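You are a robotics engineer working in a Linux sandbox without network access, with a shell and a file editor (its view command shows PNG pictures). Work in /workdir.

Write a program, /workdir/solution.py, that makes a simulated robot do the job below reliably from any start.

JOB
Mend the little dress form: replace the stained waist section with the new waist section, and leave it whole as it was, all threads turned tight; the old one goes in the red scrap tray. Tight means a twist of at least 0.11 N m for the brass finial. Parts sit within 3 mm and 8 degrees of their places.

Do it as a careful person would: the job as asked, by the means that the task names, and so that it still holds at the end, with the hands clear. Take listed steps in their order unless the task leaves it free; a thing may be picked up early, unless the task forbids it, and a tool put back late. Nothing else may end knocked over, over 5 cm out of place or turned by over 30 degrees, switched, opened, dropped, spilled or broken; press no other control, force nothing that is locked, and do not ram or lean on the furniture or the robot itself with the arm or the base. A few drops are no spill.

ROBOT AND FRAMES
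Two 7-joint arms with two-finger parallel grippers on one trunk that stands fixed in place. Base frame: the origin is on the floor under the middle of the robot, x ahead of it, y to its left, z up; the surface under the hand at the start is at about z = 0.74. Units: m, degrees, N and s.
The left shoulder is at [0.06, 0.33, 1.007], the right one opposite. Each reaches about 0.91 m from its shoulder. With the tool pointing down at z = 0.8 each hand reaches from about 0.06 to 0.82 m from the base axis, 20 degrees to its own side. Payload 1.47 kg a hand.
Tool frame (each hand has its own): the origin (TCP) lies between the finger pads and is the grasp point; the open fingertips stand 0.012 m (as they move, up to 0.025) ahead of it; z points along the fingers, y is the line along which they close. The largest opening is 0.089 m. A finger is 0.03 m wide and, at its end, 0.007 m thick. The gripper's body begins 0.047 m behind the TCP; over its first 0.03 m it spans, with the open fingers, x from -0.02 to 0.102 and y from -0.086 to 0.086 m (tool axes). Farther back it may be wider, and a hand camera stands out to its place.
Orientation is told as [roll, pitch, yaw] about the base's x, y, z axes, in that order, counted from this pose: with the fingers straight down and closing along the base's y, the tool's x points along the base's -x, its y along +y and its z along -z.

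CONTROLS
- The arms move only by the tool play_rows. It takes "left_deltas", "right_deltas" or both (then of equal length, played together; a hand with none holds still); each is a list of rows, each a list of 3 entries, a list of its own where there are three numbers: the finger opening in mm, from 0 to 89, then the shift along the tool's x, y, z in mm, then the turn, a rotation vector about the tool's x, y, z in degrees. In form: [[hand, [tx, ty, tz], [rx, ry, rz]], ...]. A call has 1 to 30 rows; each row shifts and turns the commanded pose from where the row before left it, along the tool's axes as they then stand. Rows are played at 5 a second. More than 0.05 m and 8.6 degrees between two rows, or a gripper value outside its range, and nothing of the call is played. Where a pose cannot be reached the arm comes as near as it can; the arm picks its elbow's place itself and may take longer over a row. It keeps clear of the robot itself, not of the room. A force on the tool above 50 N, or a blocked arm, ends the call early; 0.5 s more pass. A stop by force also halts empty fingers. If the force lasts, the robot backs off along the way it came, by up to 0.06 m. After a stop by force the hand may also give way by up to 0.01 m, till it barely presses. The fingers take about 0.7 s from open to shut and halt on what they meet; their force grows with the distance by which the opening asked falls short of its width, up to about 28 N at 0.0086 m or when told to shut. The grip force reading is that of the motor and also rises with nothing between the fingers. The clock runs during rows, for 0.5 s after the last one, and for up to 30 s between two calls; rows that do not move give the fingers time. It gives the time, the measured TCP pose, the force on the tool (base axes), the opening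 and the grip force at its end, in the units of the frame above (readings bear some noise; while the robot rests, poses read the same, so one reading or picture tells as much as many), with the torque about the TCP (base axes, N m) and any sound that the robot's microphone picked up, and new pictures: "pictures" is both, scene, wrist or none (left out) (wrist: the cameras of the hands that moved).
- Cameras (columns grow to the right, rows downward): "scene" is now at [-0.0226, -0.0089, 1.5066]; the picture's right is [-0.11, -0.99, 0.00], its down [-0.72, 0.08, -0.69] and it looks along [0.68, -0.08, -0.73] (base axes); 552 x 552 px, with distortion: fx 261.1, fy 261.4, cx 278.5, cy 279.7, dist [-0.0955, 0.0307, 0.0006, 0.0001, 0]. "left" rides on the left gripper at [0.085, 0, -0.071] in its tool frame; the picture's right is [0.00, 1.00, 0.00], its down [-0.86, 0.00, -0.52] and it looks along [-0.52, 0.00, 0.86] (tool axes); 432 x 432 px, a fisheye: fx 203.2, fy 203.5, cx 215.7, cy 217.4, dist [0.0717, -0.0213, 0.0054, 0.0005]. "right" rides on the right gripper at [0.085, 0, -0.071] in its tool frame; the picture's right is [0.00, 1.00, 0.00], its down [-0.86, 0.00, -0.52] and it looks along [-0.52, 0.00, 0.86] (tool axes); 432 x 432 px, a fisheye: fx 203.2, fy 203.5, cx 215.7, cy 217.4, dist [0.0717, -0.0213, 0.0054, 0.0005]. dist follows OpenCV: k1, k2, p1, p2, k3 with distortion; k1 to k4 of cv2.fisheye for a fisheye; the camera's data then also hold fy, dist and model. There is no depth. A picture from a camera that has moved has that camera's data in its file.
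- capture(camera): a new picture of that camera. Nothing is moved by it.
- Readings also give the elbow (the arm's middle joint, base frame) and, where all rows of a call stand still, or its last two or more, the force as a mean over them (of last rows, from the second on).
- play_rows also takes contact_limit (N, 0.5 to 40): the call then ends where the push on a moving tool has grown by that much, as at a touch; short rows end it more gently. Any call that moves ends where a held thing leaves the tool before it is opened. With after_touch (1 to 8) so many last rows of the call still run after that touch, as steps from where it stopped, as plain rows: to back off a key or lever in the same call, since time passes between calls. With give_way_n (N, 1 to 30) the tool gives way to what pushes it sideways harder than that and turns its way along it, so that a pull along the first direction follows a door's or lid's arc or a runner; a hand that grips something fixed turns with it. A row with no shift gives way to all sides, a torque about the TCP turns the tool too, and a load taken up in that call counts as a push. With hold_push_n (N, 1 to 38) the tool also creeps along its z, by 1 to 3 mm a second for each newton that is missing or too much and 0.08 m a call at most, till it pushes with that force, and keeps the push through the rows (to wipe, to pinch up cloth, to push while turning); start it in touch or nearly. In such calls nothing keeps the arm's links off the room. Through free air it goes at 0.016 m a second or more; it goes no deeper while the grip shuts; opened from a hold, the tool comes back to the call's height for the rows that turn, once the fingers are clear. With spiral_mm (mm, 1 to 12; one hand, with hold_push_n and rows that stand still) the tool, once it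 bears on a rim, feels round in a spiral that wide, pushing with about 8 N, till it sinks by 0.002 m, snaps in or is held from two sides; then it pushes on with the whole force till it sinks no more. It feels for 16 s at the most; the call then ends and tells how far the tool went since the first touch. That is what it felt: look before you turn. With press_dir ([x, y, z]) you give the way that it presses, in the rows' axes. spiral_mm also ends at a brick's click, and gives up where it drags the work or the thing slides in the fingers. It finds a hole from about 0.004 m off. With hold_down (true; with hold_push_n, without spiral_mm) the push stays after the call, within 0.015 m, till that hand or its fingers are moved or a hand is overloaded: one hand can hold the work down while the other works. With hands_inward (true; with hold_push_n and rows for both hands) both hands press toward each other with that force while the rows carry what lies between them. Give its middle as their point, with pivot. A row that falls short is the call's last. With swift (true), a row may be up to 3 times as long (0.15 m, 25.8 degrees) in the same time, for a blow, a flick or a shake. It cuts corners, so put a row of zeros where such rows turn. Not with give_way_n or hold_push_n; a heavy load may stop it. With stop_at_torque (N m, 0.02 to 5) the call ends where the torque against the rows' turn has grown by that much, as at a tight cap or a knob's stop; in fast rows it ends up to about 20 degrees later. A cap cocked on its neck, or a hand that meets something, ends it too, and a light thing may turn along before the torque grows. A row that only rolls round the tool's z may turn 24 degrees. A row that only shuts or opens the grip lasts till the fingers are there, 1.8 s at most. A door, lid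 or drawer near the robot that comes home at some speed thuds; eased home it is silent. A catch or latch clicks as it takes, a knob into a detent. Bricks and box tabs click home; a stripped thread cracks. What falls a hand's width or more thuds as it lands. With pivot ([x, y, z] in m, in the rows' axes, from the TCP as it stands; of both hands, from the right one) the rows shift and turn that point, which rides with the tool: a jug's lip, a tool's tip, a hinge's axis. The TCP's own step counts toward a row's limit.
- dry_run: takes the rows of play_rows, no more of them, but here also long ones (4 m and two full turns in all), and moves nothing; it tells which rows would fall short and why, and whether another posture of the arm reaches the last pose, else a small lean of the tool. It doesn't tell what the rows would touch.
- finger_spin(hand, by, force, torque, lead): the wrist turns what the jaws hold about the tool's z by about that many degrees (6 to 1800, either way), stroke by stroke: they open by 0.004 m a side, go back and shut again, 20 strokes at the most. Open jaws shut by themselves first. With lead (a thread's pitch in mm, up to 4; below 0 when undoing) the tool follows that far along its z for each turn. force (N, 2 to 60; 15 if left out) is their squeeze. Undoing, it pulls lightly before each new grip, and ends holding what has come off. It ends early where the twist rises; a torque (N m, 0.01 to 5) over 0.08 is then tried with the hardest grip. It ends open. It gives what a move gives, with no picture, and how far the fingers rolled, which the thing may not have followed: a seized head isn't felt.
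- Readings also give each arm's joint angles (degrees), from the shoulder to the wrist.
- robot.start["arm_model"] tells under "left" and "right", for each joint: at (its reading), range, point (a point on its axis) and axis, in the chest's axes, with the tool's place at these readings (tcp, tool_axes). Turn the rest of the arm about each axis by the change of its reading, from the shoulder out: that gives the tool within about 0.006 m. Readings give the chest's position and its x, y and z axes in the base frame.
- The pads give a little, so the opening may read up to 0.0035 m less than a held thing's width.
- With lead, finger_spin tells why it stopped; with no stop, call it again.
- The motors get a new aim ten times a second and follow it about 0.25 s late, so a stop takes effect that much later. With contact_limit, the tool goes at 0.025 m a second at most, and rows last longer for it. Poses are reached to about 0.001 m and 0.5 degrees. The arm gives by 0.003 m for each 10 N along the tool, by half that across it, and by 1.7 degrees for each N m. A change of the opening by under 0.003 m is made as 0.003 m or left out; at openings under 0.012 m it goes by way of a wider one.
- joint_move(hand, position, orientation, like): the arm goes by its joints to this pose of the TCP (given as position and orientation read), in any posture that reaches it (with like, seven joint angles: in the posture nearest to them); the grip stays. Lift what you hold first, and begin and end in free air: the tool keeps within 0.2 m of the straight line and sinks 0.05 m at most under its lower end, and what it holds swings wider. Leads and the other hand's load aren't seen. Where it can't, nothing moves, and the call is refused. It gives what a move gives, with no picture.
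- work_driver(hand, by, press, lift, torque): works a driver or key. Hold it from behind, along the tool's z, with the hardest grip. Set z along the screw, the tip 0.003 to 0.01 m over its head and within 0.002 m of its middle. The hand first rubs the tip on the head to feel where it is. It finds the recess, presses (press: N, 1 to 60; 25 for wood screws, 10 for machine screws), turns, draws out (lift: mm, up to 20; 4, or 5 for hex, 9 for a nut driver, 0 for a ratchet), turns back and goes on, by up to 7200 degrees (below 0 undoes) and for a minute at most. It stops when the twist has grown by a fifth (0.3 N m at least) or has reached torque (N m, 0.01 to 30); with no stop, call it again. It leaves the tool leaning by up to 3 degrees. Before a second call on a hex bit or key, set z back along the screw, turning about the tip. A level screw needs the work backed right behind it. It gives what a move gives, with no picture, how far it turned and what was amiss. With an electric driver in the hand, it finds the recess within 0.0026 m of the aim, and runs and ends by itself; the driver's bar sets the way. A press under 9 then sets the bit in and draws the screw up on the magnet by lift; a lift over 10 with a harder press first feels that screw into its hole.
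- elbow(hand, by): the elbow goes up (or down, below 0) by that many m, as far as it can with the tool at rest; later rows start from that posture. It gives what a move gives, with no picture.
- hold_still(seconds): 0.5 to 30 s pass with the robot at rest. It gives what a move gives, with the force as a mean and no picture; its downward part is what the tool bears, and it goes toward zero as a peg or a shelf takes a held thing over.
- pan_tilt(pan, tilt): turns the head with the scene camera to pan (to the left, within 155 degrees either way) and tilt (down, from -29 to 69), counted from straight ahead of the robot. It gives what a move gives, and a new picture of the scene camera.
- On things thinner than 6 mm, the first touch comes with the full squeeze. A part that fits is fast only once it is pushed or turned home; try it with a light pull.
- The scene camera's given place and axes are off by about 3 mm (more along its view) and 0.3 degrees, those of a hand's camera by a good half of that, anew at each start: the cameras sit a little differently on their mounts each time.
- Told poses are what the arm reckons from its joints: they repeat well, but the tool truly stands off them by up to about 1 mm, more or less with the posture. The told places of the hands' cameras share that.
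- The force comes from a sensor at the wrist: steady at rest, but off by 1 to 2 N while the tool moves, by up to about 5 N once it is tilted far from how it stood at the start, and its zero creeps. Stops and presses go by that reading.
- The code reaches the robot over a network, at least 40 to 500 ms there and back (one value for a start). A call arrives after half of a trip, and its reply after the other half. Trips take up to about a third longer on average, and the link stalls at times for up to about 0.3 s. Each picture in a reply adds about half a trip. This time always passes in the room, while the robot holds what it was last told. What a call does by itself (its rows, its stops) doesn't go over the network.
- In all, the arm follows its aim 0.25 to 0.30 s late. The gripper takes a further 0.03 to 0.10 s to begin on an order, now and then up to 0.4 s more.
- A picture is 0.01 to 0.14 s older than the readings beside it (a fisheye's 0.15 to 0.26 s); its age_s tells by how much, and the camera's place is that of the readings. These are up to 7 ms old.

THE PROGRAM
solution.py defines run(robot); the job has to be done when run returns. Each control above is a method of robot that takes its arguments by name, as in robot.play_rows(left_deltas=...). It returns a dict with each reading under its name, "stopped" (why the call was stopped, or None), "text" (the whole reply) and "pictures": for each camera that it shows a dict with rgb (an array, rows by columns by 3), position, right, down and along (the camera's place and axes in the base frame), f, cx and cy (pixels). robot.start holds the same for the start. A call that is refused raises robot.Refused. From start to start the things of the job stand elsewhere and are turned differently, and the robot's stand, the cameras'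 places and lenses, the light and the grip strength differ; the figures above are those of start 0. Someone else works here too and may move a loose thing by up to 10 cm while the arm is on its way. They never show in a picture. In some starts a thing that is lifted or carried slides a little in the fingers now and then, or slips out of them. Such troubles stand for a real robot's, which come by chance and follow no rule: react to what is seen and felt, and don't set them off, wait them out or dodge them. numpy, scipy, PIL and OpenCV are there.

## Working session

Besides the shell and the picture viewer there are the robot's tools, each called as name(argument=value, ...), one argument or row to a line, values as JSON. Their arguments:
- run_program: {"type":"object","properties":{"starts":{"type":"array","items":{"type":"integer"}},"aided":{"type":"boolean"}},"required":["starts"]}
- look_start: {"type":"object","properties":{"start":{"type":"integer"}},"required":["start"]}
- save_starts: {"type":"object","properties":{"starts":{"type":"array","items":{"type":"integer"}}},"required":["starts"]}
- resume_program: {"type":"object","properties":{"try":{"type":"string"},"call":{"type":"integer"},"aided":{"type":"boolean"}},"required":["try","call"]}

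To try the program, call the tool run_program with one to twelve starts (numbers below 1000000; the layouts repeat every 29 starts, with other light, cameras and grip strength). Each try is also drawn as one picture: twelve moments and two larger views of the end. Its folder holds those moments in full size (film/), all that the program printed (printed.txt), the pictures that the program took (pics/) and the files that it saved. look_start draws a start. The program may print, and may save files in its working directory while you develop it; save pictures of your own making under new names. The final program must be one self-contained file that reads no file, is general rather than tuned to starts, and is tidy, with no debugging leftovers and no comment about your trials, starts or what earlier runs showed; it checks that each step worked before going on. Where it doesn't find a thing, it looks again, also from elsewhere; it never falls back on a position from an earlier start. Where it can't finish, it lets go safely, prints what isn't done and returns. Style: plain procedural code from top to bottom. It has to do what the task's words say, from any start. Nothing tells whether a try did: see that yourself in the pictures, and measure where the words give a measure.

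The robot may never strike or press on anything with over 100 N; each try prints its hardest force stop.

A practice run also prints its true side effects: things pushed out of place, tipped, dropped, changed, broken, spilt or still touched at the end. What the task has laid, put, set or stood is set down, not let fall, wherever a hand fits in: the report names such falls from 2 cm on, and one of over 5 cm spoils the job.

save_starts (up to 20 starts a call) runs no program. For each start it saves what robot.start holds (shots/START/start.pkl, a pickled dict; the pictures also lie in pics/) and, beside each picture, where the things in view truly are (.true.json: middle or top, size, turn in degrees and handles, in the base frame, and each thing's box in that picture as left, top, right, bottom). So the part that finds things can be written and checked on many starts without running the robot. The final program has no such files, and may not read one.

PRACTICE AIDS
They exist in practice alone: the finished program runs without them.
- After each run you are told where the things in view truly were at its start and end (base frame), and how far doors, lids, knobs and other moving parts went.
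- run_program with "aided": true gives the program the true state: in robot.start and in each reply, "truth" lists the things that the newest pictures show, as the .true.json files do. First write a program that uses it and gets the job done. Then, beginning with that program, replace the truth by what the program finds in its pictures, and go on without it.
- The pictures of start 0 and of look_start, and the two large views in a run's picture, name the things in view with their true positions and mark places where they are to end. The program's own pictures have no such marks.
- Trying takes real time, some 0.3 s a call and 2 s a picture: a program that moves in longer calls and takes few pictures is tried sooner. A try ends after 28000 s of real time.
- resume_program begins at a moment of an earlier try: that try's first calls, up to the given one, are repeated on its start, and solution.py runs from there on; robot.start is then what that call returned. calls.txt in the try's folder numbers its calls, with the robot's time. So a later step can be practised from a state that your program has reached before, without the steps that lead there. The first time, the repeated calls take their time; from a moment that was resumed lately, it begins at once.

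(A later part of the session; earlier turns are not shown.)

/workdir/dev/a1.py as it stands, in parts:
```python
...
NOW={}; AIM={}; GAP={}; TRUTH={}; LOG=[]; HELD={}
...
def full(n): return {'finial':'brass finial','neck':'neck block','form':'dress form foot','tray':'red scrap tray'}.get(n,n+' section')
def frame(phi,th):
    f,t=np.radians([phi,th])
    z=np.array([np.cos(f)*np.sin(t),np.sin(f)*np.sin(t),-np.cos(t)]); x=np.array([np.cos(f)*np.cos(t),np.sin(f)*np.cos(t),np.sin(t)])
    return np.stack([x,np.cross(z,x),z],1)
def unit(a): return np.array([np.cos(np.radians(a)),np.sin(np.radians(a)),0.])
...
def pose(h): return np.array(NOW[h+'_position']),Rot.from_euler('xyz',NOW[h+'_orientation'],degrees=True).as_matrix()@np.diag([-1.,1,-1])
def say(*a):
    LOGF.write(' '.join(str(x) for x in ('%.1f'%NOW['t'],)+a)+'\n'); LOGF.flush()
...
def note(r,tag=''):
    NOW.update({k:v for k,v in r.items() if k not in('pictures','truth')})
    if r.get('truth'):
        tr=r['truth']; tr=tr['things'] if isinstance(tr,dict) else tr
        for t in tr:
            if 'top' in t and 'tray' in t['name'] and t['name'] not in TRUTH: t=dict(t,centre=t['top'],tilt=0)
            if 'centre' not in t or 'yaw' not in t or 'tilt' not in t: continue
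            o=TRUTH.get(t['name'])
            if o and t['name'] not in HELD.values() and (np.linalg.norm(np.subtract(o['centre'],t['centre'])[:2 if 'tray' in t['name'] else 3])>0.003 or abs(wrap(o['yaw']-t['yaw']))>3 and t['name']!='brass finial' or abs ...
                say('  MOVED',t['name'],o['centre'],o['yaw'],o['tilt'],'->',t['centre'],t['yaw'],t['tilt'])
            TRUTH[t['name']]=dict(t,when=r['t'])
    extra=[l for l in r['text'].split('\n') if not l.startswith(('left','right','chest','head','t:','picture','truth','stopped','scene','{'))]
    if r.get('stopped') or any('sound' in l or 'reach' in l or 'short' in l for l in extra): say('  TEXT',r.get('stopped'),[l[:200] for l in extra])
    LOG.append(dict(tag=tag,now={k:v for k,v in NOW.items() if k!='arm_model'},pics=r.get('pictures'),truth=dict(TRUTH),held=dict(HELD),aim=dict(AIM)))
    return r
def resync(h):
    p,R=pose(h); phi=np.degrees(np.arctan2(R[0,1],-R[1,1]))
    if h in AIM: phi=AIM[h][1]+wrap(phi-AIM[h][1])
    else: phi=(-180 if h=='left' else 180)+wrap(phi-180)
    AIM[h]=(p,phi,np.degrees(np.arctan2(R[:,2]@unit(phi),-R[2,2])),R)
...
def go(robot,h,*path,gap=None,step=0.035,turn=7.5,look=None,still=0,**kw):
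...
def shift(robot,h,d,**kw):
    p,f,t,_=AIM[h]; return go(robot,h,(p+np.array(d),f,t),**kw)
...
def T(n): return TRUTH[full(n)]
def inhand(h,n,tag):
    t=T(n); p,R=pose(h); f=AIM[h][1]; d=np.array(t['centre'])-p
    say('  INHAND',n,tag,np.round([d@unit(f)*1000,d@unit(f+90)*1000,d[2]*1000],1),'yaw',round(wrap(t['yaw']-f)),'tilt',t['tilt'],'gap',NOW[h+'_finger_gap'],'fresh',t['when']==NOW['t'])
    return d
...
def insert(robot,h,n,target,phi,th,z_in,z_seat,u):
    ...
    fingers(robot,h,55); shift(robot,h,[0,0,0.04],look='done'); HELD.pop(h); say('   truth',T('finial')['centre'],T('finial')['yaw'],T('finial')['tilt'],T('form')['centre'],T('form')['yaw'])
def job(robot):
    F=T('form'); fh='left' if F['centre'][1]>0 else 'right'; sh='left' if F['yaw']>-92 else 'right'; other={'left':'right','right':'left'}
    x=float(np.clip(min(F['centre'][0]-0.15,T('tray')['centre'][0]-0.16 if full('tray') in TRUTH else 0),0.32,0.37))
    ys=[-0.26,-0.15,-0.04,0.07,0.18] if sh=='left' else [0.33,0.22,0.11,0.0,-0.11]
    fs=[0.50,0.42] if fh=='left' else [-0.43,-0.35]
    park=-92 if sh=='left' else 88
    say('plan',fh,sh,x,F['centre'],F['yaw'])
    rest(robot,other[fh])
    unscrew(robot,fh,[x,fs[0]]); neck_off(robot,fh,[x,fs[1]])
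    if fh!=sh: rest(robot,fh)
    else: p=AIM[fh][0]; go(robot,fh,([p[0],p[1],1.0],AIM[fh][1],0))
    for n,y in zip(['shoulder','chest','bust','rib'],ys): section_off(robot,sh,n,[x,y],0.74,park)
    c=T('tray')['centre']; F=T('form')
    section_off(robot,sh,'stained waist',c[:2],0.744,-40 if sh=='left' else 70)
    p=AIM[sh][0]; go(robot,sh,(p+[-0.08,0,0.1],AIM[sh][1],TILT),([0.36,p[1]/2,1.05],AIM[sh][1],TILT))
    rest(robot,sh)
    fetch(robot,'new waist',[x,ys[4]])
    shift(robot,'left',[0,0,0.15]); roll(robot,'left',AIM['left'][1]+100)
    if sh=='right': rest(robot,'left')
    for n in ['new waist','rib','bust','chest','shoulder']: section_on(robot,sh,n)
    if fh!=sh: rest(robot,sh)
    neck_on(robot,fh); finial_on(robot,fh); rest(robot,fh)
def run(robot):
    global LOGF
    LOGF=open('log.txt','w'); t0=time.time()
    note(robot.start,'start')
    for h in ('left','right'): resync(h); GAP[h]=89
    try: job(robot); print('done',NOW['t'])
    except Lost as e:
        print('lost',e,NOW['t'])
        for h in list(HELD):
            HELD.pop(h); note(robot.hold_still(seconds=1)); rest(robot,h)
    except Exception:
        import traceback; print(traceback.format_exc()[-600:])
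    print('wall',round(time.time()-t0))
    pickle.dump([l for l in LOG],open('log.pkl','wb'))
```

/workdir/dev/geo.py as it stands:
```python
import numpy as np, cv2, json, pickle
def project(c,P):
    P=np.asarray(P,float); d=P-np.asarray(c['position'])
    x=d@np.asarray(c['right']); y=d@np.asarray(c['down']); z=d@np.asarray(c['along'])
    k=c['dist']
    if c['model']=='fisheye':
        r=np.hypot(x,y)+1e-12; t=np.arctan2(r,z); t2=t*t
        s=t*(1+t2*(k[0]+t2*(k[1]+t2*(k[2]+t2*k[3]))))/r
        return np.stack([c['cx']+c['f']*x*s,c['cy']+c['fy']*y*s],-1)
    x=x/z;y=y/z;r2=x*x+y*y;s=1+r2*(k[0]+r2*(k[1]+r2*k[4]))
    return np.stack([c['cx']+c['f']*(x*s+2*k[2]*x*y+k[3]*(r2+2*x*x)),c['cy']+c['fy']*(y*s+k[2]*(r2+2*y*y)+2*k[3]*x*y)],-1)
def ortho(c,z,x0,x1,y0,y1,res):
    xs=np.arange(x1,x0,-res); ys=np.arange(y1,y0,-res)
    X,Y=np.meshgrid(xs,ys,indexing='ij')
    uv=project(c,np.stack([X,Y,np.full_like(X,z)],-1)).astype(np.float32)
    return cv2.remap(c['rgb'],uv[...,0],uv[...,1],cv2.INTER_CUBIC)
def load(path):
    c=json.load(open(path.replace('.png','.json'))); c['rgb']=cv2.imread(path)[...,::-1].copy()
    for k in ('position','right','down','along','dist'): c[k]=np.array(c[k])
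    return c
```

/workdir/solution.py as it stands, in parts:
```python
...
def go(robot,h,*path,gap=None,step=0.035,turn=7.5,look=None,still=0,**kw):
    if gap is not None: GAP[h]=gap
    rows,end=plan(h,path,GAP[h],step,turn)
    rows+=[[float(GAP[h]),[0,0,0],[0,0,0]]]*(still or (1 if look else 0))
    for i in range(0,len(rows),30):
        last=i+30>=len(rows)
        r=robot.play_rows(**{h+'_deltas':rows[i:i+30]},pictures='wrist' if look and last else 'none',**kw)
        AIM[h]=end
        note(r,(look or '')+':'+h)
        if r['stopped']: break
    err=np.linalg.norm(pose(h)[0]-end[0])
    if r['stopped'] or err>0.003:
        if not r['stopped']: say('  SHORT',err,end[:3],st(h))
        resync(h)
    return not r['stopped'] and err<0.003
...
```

```bash
cd /workdir && cat > dev/logs.py <<'E'
import pickle, numpy as np, cv2
def L(run): return pickle.load(open(f'/workdir/runs/{run}/log.pkl','rb'))
def pics(run,pref=''):
    out=[]
    for i,l in enumerate(L(run)):
        if l['pics'] and l['tag'].startswith(pref):
            for k,c in l['pics'].items():
                if k in('left','right'): out.append((i,l['tag'],k,c,l))
    return out
def sheet(ims,cols,out,labels=None):
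    ims=[np.ascontiguousarray(i).copy() for i in ims]
    if labels:
        for im,t in zip(ims,labels): cv2.putText(im,t,(3,12),0,0.42,(255,255,0),1)
    while len(ims)%cols: ims.append(ims[0]*0)
    cv2.imwrite(out,np.vstack([np.hstack(ims[i:i+cols]) for i in range(0,len(ims),cols)])[...,::-1])
def crop(c,uv,r,size):
    M=np.array([[2*r/size,0,uv[0]-r+r/size],[0,2*r/size,uv[1]-r+r/size]])
    return cv2.warpAffine(c['rgb'],M,(size,size),flags=cv2.INTER_CUBIC|cv2.WARP_INVERSE_MAP)
E
cat > tmp/m4.py <<'E'
import sys; sys.path.insert(0,'dev')
from geo import *; from logs import *
ims=[];lab=[]
for run in ('011_start0','011_start3'):
  for i,tag,k,c,l in pics(run):
    if tag.split(':')[0] in('at rib','at stained waist','at bust','standoff rib','above rib','post rib'):
        F=l['truth']['dress form foot']['centre']
        uv=project(c,[F[0],F[1],0.972]); r=60 if tag.startswith('at') else 35
        ims.append(crop(c,uv,r,260)); lab.append(f'{i} {tag}')
print(c.keys(),c['age_s'])
sheet(ims,6,'tmp/a.png',lab)
E
python3 tmp/m4.py; grep -n "" runs/011_start1/calls.txt | sed -n '163,168p' | cut -c1-150
```

```text
dict_keys(['position', 'right', 'down', 'along', 'f', 'cx', 'cy', 'fy', 'dist', 'model', 'age_s', 'rgb']) 0.181
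163:163 344.2 s play_rows
164:164 347.2 s play_rows
165:165 348.5 s play_rows
166:166 350.8 s play_rows
167:167 352.0 s play_rows
168:168 355.8 s play_rows
```

View /workdir/tmp/a.png

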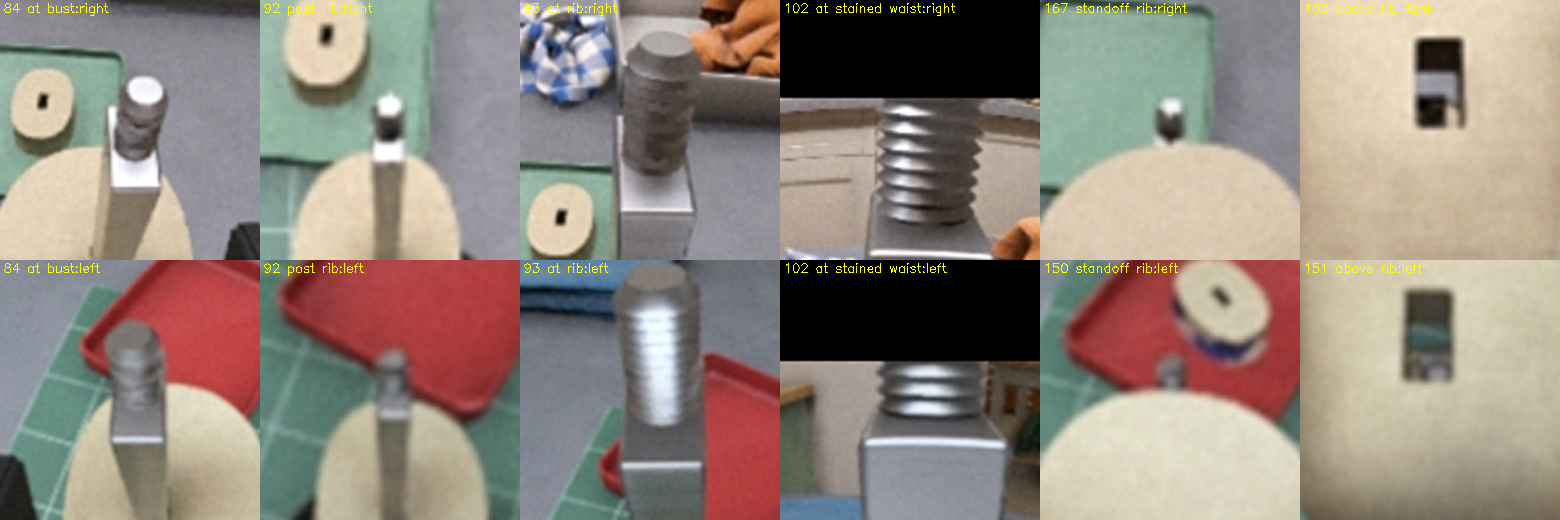

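```bash
cd /workdir && sed -n '168,171p' runs/011_start1/calls.txt && python3 - <<'E'
s=open('dev/a1.py').read()
s=s.replace("if o and t['name'] not in HELD.values() and","if o and 'shirt' not in t['name'] and t['name'] not in HELD.values() and")
s=s.replace("if r.get('stopped') or any(","if (r.get('stopped') and 'as much as was asked' not in r['stopped']) or any(")
open('dev/a1.py','w').write(s)
i=s.index('def job(robot):'); j=s.index('def run(robot):')
exp='''
def job(robot):
    h='right'; GAP[h]=20; HELD[h]=full('bust'); p,phi,th,_=AIM[h]; phi=69.; u=unit(phi); v=unit(phi+90)
    c=np.array([0.5516,0.0207,0]); down=[-np.sin(np.radians(60)),0,np.cos(np.radians(60))]
    def off(): d=pose(h)[0]-c; R=pose(h)[1]; return 'u%.1f v%.1f z%.1f rot%s F%s'%(d@u*1e3,d@v*1e3,d[2]*1e3,np.round(Rot.from_matrix(R@frame(phi,60).T).as_rotvec(degrees=True),1),NOW[h+'_ft_force'])
    def up(): 
        p=pose(h)[0]; resync(h); go(robot,h,([p[0],p[1],1.012],phi,60),step=0.01)
    for m in ('plain','give','push','pushgive'):
        for a,b in ((0,0),(2.5,0),(-2.5,0),(0,1.5),(2,-1.5),(-4,0)):
            xy=c+(a*u+b*v)/1000
            go(robot,h,([xy[0],xy[1],1.012],phi,60)); t=NOW['t']; o0=off()
            if m=='plain': go(robot,h,([xy[0],xy[1],0.975],phi,60),contact_limit=9,step=0.004)
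            if m=='give': go(robot,h,([xy[0],xy[1],0.975],phi,60),contact_limit=9,step=0.003,give_way_n=1.5)
            if m in('push','pushgive'):
                kw=dict(give_way_n=1.5) if m=='pushgive' else {}
                try: r=note(robot.play_rows(right_deltas=[[20.,[0,0,0],[0,0,0]]]*15,hold_push_n=5,press_dir=down,**kw))
                except robot.Refused as e: say('refused',e); break
            say(m,(a,b),'dt%.1f'%(NOW['t']-t),o0[:12],'->',off()); up()
        shift(robot,h,[0,0,0],look='x'); inhand(h,'bust','x'); say(T('form')['centre'],T('form')['yaw'])
'''
open('solution.py','w').write(s[:i]+exp+s[j:].replace("    note(robot.start,'start')\n    for h in ('left','right'): resync(h); GAP[h]=89","    note(robot.start,'start')\n    AIM['right']=(0,69,60,0)\n    for h in ('left','right'): resync(h); GAP[h]=89"))
E
```

```text
168 355.8 s play_rows
169 357.3 s play_rows
170 358.4 s play_rows
171 361.0 s play_rows
```

resume_program(
  try="011_start1",
  call=169,
  aided=true,
)

```text
start 1: the program ran to its end; ended at 501 s after 76 calls; force stops 0; side effects: form bust is still touched; picture: runs/012_start1/film.png
truly, at the start (base frame, m): dress form foot middle [0.559, 0.029, 0.86], turned -111.0 degrees; seat section middle [0.562, 0.028, 0.806], turned -111.0 degrees; hip section middle [0.562, 0.028, 0.828], turned -111.0 degrees; new waist section middle [0.575, 0.193, 0.755], turned -89.0 degrees; rib section middle [0.557, 0.03, 0.872], turned -111.0 degrees; bust section middle [0.555, 0.031, 0.894], turned -111.0 degrees; chest section middle [0.556, 0.03, 0.916], turned -111.0 degrees; shoulder section middle [0.56, 0.029, 0.938], turned -111.0 degrees; neck block middle [0.559, 0.029, 0.959], turned -111.0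 degrees; brass finial middle [0.559, 0.029, 0.986], turned -111.0 degrees; stained waist section middle [0.56, 0.029, 0.85], turned -111.0 degrees; red scrap tray top [0.482, -0.175, 0.744], turned -105.0 degrees; red scrap tray middle [0.482, -0.175, 0.752], turned -105.0 degrees
truly, at the end (base frame, m): dress form foot middle [0.56, 0.029, 0.86], turned -111.0 degrees; seat section middle [0.562, 0.028, 0.806], turned -111.0 degrees; hip section middle [0.562, 0.028, 0.828], turned -111.0 degrees; new waist section middle [0.56, 0.028, 0.85], turned -111.0 degrees; rib section middle [0.557, 0.029, 0.872], turned -111.0 degrees; bust section middle [0.555, 0.027, 0.993], turned -111.0 degrees; chest section middle [0.321, 0.22, 0.751], turned -92.0 degrees; shoulder section middle [0.321, 0.331, 0.751], turned -92.0 degrees; neck block middle [0.322, 0.421, 0.75], turned -112.0 degrees; brass finial middle [0.321, 0.499, 0.757], turned 3.0 degrees; stained waist section middle [0.481, -0.174, 0.755], turned -110.0 degrees; red scrap tray top [0.482, -0.175, 0.744], turned -105.0 degrees; green spares tray middle [0.575, 0.193, 0.746], turned -89.0 degrees; red scrap tray middle [0.482, -0.175, 0.752], turned -105.0 degrees; pressing cloth middle [0.519, 0.441, 0.756], its own corners [[0.473, 0.546, 0.741], [0.46, 0.4, 0.74], [0.577, 0.387, 0.741], [0.589, 0.536, 0.741]], 30% lying open
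done 500.4
wall 208
```

```bash
cd /workdir && cut -c1-170 runs/012_start1/log.txt
```

```text
360.8 plain (0, 0) dt2.4 u0.3 v-0.1 z -> u0.0 v0.0 z991.1 rot[ 0.2 -0.   0.1] F[-1.1, -0.9, -0.9]
365.6 plain (2.5, 0) dt2.5 u2.9 v-0.3 z -> u2.3 v-0.4 z993.1 rot[0.4 0.1 0.2] F[-0.1, 0.0, 0.2]
370.5 plain (-2.5, 0) dt2.8 u-2.1 v0.4 z -> u-0.3 v0.3 z975.5 rot[-0.5 -0.2 -0.1] F[1.4, 3.2, 1.4]
375.9 plain (0, 1.5) dt2.8 u-1.0 v0.6 z -> u-0.9 v1.0 z975.2 rot[-0.1  0.  -0.2] F[2.6, 1.5, 1.8]
380.9 plain (2, -1.5) dt2.3 u1.9 v-1.4 z -> u2.4 v-0.6 z993.1 rot[0.1 0.3 0. ] F[-1.8, 0.3, 0.0]
385.4 plain (-4, 0) dt2.3 u-4.6 v-0.7  -> u-4.6 v-0.7 z994.9 rot[ 0.3 -0.2  0.2] F[-0.1, 0.3, -0.2]
387.9   INHAND bust x [ 10.8  -0.7 -15.4] yaw -180 tilt 1 gap 0.0584 fresh True
387.9 [0.56, 0.029, 0.86] -111.0
392.3 give (0, 0) dt3.3 u0.4 v-0.2 z -> u-0.5 v0.2 z974.3 rot[-0.4 -0.1 -0.3] F[0.4, 0.1, 0.1]
397.6 give (2.5, 0) dt2.7 u2.0 v-0.6 z -> u1.1 v-0.3 z991.9 rot[ 0.2  0.2 -0.1] F[-1.5, -1.0, 0.3]
403.4 give (-2.5, 0) dt3.4 u-1.4 v-0.1  -> u-0.6 v0.1 z975.1 rot[ 0.3  0.1 -0.1] F[-0.5, 2.1, -0.2]
410.1 give (0, 1.5) dt3.4 u-0.4 v1.8 z -> u-0.8 v0.8 z973.7 rot[-0.1 -0.1  0. ] F[1.6, 0.1, 0.0]
415.4 give (2, -1.5) dt2.8 u1.7 v-1.1 z -> u2.0 v-0.5 z993.0 rot[ 0.2 -0.2  0.1] F[-0.4, 0.5, -0.1]
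421.0   SHORT 0.003042176200303297 (array([0.5502, 0.017 , 0.975 ]), 69.0, 60) r p[0.5507, 0.0199, 0.9756] o[0.5, 60.7, -110.1] F[1.6, 2.6, 1.2] M[0.0, 0.02, 0.08] g58.1/
421.0 give (-4, 0) dt3.4 u-3.3 v0.3 z -> u-1.1 v0.6 z975.6 rot[ 0.6 -0.5  0.5] F[1.6, 2.6, 1.2]
423.8   INHAND bust x [ 10.9  -0.5 -14.7] yaw 179 tilt 1 gap 0.0581 fresh True
423.8 [0.56, 0.029, 0.86] -111.0
428.7 push (0, 0) dt3.8 u-1.6 v-0.6  -> u-1.1 v-0.2 z988.2 rot[ 0.1  0.4 -0.4] F[0.0, 2.3, 0.8]
434.9 push (2.5, 0) dt3.8 u1.7 v-0.3 z -> u1.5 v-0.2 z992.4 rot[-0.  -0.3 -0.1] F[-0.7, -0.5, 3.8]
440.9 push (-2.5, 0) dt3.8 u-2.4 v-0.5  -> u-0.7 v0.3 z991.3 rot[ 0.2 -0.1  0.2] F[0.4, 2.1, 4.8]
442.3   SHORT 0.003289376840679629 (array([0.5511, 0.0201, 1.012 ]), 69.0, 60) r p[0.5514, 0.0184, 1.0092] o[0.1, 59.5, -110.8] F[0.4, 0.0, -0.1] M[-0.05, 0.04, 0.08] g58
447.0 push (0, 1.5) dt3.7 u0.5 v1.9 z1 -> u0.1 v1.1 z991.0 rot[ 0.3 -0.1 -0. ] F[-0.4, -1.6, 4.7]
453.1 push (2, -1.5) dt3.7 u2.2 v-1.2 z -> u1.9 v-0.3 z992.9 rot[-0.  -0.1 -0.2] F[-1.5, -0.6, 5.0]
454.4   SHORT 0.003065941943351298 (array([0.5526, 0.0224, 1.012 ]), 69.0, 60) r p[0.5532, 0.0222, 1.009] o[0.1, 60.0, -111.1] F[0.4, 0.0, -0.1] M[-0.03, 0.03, 0.06] g58.
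459.3 push (-4, 0) dt3.8 u-3.4 v0.3 z -> u-2.4 v0.1 z992.9 rot[0.1 0.1 0.5] F[0.9, 1.7, 4.1]
460.5   SHORT 0.0030740852297878136 (array([0.5507, 0.0185, 1.012 ]), 69.0, 60) r p[0.5499, 0.0169, 1.0095] o[-0.7, 59.7, -111.6] F[0.5, 0.0, -0.2] M[-0.05, 0.03, 0.06] g
461.7   INHAND bust x [ 11.1  -0.2 -15.3] yaw 179 tilt 1 gap 0.0581 fresh True
461.7 [0.56, 0.029, 0.86] -111.0
466.5 pushgive (0, 0) dt3.7 u0.5 v-0.2 z -> u0.2 v0.6 z987.3 rot[-0.1 -0.2 -0.4] F[-0.6, -0.4, 0.3]
472.8 pushgive (2.5, 0) dt3.8 u2.3 v0.1 z1 -> u2.5 v-0.3 z993.1 rot[ 0.1 -0.3  0.1] F[-1.2, -0.8, 5.1]
478.7 pushgive (-2.5, 0) dt3.8 u-2.7 v0.4 z -> u-1.5 v0.6 z991.7 rot[ 0.8 -0.2  0.3] F[0.9, 1.6, 3.8]
481.0   SHORT 0.003166448873047976 (array([0.5502, 0.0212, 1.012 ]), 69.0, 60) r p[0.5501, 0.0206, 1.0089] o[-0.1, 59.5, -111.3] F[0.9, -0.2, -0.2] M[-0.01, 0.08, 0.12] g
484.9 pushgive (0, 1.5) dt3.9 u-0.6 v1.4 z -> u-0.3 v0.8 z981.4 rot[-0.5  0.2 -0.2] F[2.0, 0.4, 0.7]
491.1 pushgive (2, -1.5) dt3.7 u1.1 v-1.5 z -> u1.4 v-0.5 z992.4 rot[0.2 0.1 0.4] F[-1.0, -0.1, 3.8]
498.1 pushgive (-4, 0) dt3.8 u-4.1 v0.4 z -> u-2.5 v0.0 z993.0 rot[ 0.1 -0.3 -0. ] F[1.2, 1.6, 3.9]
499.2   SHORT 0.003646916505762175 (array([0.5507, 0.0184, 1.012 ]), 69.0, 60) r p[0.5511, 0.0169, 1.0087] o[-0.1, 59.7, -111.2] F[0.4, 0.1, -0.6] M[0.01, 0.01, 0.06] g58
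500.4   INHAND bust x [ 10.8   0.  -15.5] yaw -180 tilt 1 gap 0.0581 fresh True
500.4 [0.56, 0.029, 0.86] -111.0
```

```bash
cd /workdir && python3 - <<'E'
s=open('solution.py').read()
i=s.index("    for m in ('plain'"); j=s.index("def run(robot):")
exp='''    R=frame(phi,60); c=c-0.0005*u
    for m in ('spiral','wiggle','wigglegive'):
        for a,b in ((0,0),(2.5,0),(-2.5,0),(0,2.),(2,-1.5),(4,0),(0,-3)):
            xy=c+(a*u+b*v)/1000
            go(robot,h,([xy[0],xy[1],1.012],phi,60)); t=NOW['t']; o0=off()
            ok=go(robot,h,([xy[0],xy[1],0.985],phi,60),contact_limit=4,step=0.004); o1=off()
            if not ok:
                if m=='spiral':
                    r=note(robot.play_rows(right_deltas=[[20.,[0,0,0],[0,0,0]]]*3,hold_push_n=5,press_dir=down,spiral_mm=4))
                    say('   ',[l[:300] for l in r['text'].split('\\n') if not l.startswith(('left','right','chest','head','t:'))])
                else:
                    kw=dict(give_way_n=2) if m=='wigglegive' else {}
                    pts=[0,.7,1.4,2.1,2.1,1.4,.7,0,-.7,-1.4,-2.1,-2.1,-1.4,-.7,0,0]
                    rows=[[20.,(R.T@u*d).tolist(),[0,0,0]] for d in np.diff(pts)]
                    r=note(robot.play_rows(right_deltas=rows,hold_push_n=4,press_dir=down,**kw))
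            say(m,(a,b),'dt%.1f'%(NOW['t']-t),o0[:12],'->',o1[:20],'->',off()); up()
        shift(robot,h,[0,0,0],look='x'); inhand(h,'bust','x'); say(T('form')['centre'],T('form')['yaw'])
'''
open('solution.py','w').write((s[:i]+exp+s[j:]).replace("if not r['stopped']: say('  SHORT'","if not r['stopped'] and err>0.005: say('  SHORT'"))
E
```

```text
(no output)
```

resume_program(
  try="011_start1",
  call=169,
  aided=true,
)

```text
start 1: the program ran to its end; ended at 572 s after 84 calls; force stops 0; side effects: form bust is still touched; picture: runs/013_start1/film.png
truly, at the start (base frame, m): dress form foot middle [0.559, 0.029, 0.86], turned -111.0 degrees; seat section middle [0.562, 0.028, 0.806], turned -111.0 degrees; hip section middle [0.562, 0.028, 0.828], turned -111.0 degrees; new waist section middle [0.575, 0.193, 0.755], turned -89.0 degrees; rib section middle [0.557, 0.03, 0.872], turned -111.0 degrees; bust section middle [0.555, 0.031, 0.894], turned -111.0 degrees; chest section middle [0.556, 0.03, 0.916], turned -111.0 degrees; shoulder section middle [0.56, 0.029, 0.938], turned -111.0 degrees; neck block middle [0.559, 0.029, 0.959], turned -111.0 degrees; brass finial middle [0.559, 0.029, 0.986], turned -111.0 degrees; stained waist section middle [0.56, 0.029, 0.85], turned -111.0 degrees; red scrap tray top [0.482, -0.175, 0.744], turned -105.0 degrees; red scrap tray middle [0.482, -0.175, 0.752], turned -105.0 degrees
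truly, at the end (base frame, m): dress form foot middle [0.559, 0.028, 0.86], turned -111.0 degrees; seat section middle [0.561, 0.027, 0.806], turned -111.0 degrees; hip section middle [0.561, 0.028, 0.828], turned -111.0 degrees; new waist section middle [0.559, 0.028, 0.85], turned -111.0 degrees; rib section middle [0.556, 0.029, 0.872], turned -111.0 degrees; bust section middle [0.558, 0.03, 0.994], turned -111.0 degrees; chest section middle [0.321, 0.22, 0.751], turned -92.0 degrees; shoulder section middle [0.321, 0.331, 0.751], turned -92.0 degrees; neck block middle [0.322, 0.421, 0.75], turned -112.0 degrees; brass finial middle [0.321, 0.499, 0.757], turned 3.0 degrees; stained waist section middle [0.481, -0.174, 0.755], turned -110.0 degrees; red scrap tray top [0.482, -0.175, 0.744], turned -105.0 degrees; green spares tray middle [0.575, 0.193, 0.746], turned -89.0 degrees; red scrap tray middle [0.482, -0.175, 0.752], turned -105.0 degrees; pressing cloth middle [0.519, 0.441, 0.756], its own corners [[0.473, 0.546, 0.741], [0.46, 0.4, 0.74], [0.577, 0.387, 0.741], [0.589, 0.536, 0.741]], 30% lying open
done 572.1
wall 337
```

```bash
cd /workdir && cut -c1-260 runs/013_start1/log.txt
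```

```text
360.6 spiral (0, 0) dt2.2 u-0.6 v-0.5  -> u-0.1 v0.2 z985.1 ro -> u-0.1 v0.2 z985.1 rot[-0.1 -0.   0. ] F[0.0, 0.0, 0.1]
375.8     ['the right tool went since the first touch: [-0.0021, -0.0018, -0.0788]']
375.8 spiral (2.5, 0) dt12.9 u2.0 v-1.0 z -> u2.7 v-0.4 z993.3 ro -> u0.4 v0.8 z914.8 rot[ 0.2 -0.5  0. ] F[0.4, -0.4, 0.2]
391.3     ['the right tool went since the first touch: [0.0009, 0.0021, -0.0712]']
391.3 spiral (-2.5, 0) dt11.7 u-2.2 v0.3 z -> u-1.9 v-0.1 z992.7 r -> u0.5 v0.1 z921.0 rot[-2.   0.7  0.5] F[0.2, 0.6, 0.2]
410.3     []
410.3 spiral (0, 2.0) dt15.2 u0.1 v2.0 z1 -> u-0.4 v1.3 z990.7 ro -> u0.1 v1.1 z933.0 rot[-0.  -0.3 -0.2] F[3.6, -0.9, 1.5]
426.2     ['the right tool went since the first touch: [-0.0024, -0.0019, -0.0802]']
426.2 spiral (2, -1.5) dt12.4 u1.9 v-0.6 z -> u3.0 v-0.6 z994.1 ro -> u0.3 v0.8 z914.0 rot[0.  0.3 0.1] F[0.5, -0.2, 0.0]
447.1     ['the right tool went since the first touch: [-0.0022, -0.0032, -0.0714]']
447.1 spiral (4, 0) dt17.1 u3.7 v0.6 z1 -> u3.9 v0.2 z994.9 rot -> u0.2 v0.8 z923.5 rot[ 1.  -0.8 -0.4] F[0.4, 0.0, 0.1]
460.3   TEXT stopped in row 3 (right hand): it sank and bears again, or is held from two sides; the commanded pose is now the measured one ['the right tool went since the first touch: [-0.0041, 0.0019, -0.0307]']
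460.3     ['the right tool went since the first touch: [-0.0041, 0.0019, -0.0307]', 'stopped in row 3 (right hand): it sank and bears again, or is held from two sides; the commanded pose is now the measured one']
460.3 spiral (0, -3) dt9.7 u0.0 v-3.7 z -> u0.4 v-3.9 z1007.1 r -> u0.4 v0.9 z976.5 rot[0.5 0.3 0.2] F[0.7, 0.1, -1.8]
463.1   INHAND bust x [ 10.7  -0.4 -14.6] yaw -180 tilt 3 gap 0.0581 fresh True
463.1 [0.559, 0.029, 0.86] -111.0
466.4 wiggle (0, 0) dt2.2 u-0.0 v0.0 z -> u0.1 v0.8 z986.7 rot -> u0.1 v0.8 z986.7 rot[0.1 0.1 0.3] F[-1.2, 1.2, 0.9]
474.8 wiggle (2.5, 0) dt5.9 u2.8 v-0.5 z -> u3.0 v0.2 z994.5 rot -> u2.3 v-0.2 z986.2 rot[-0.2 -0.  -0.2] F[-2.4, 0.5, 1.4]
483.2 wiggle (-2.5, 0) dt5.9 u-2.5 v-0.8  -> u-1.8 v0.2 z994.7 ro -> u-1.1 v0.2 z992.2 rot[ 0.6 -0.5  0.3] F[0.0, 3.2, 3.5]
488.3 wiggle (0, 2.0) dt2.1 u-0.0 v2.2 z -> u0.7 v1.5 z985.2 rot -> u0.7 v1.5 z985.2 rot[-0.1  0.3  0.1] F[2.2, 0.8, 0.6]
496.8 wiggle (2, -1.5) dt5.3 u0.7 v-1.2 z -> u0.6 v-2.1 z1007.2 r -> u0.8 v-0.3 z999.2 rot[0.2 0.2 0.2] F[-1.6, 1.0, 0.9]
504.3 wiggle (4, 0) dt5.4 u3.6 v-1.4 z -> u3.7 v-1.9 z1006.9 r -> u3.5 v-1.6 z995.1 rot[ 0.3 -0.  -0.3] F[-2.4, -0.5, 3.3]
511.7 wiggle (0, -3) dt5.3 u-0.2 v-3.3  -> u0.3 v-3.2 z1007.2 r -> u0.3 v-2.6 z1007.1 rot[-0.1 -0.2  0.2] F[-0.6, -0.8, 4.3]
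513.9   INHAND bust x [ 10.5  -0.1 -15.6] yaw 179 tilt 4 gap 0.0581 fresh True
513.9 [0.559, 0.029, 0.86] -111.0
520.8 wigglegive (0, 0) dt5.8 u0.5 v-0.3 z -> u0.2 v-0.0 z994.3 ro -> u0.5 v0.8 z982.0 rot[ 0.2  0.1 -0. ] F[0.0, 0.4, 0.1]
529.4 wigglegive (2.5, 0) dt6.0 u3.0 v-1.1 z -> u3.5 v0.2 z992.6 rot -> u1.7 v-0.1 z982.7 rot[ 0.   0.1 -0. ] F[-1.9, -1.0, 0.9]
537.7 wigglegive (-2.5, 0) dt5.9 u-2.4 v0.4 z -> u-1.8 v0.1 z993.9 ro -> u0.3 v1.0 z982.1 rot[ 0.2 -0.   0.1] F[1.5, 2.6, 0.7]
546.1 wigglegive (0, 2.0) dt6.0 u-1.3 v0.9 z -> u-1.0 v1.5 z993.5 ro -> u0.4 v1.4 z979.9 rot[-0.2  0.  -0.1] F[1.8, 2.9, 1.5]
554.2 wigglegive (2, -1.5) dt5.5 u1.2 v-1.5 z -> u1.5 v-0.8 z1006.2 r -> u0.8 v0.1 z995.3 rot[ 0.1 -0.1  0. ] F[-1.4, 0.7, 0.7]
562.2 wigglegive (4, 0) dt5.9 u4.3 v-0.5 z -> u3.9 v-0.1 z993.9 ro -> u1.9 v0.2 z991.9 rot[-0.1  0.4  0. ] F[-2.5, -0.8, 4.1]
570.0 wigglegive (0, -3) dt5.4 u1.0 v-2.3 z -> u0.4 v-2.6 z1007.3 r -> u0.7 v-2.8 z1007.2 rot[-0.1 -0.3 -0.2] F[-0.8, -0.9, 4.0]
572.1   INHAND bust x [ 10.5   0.4 -15.1] yaw -180 tilt 3 gap 0.0581 fresh True
572.1 [0.559, 0.028, 0.86] -111.0
```

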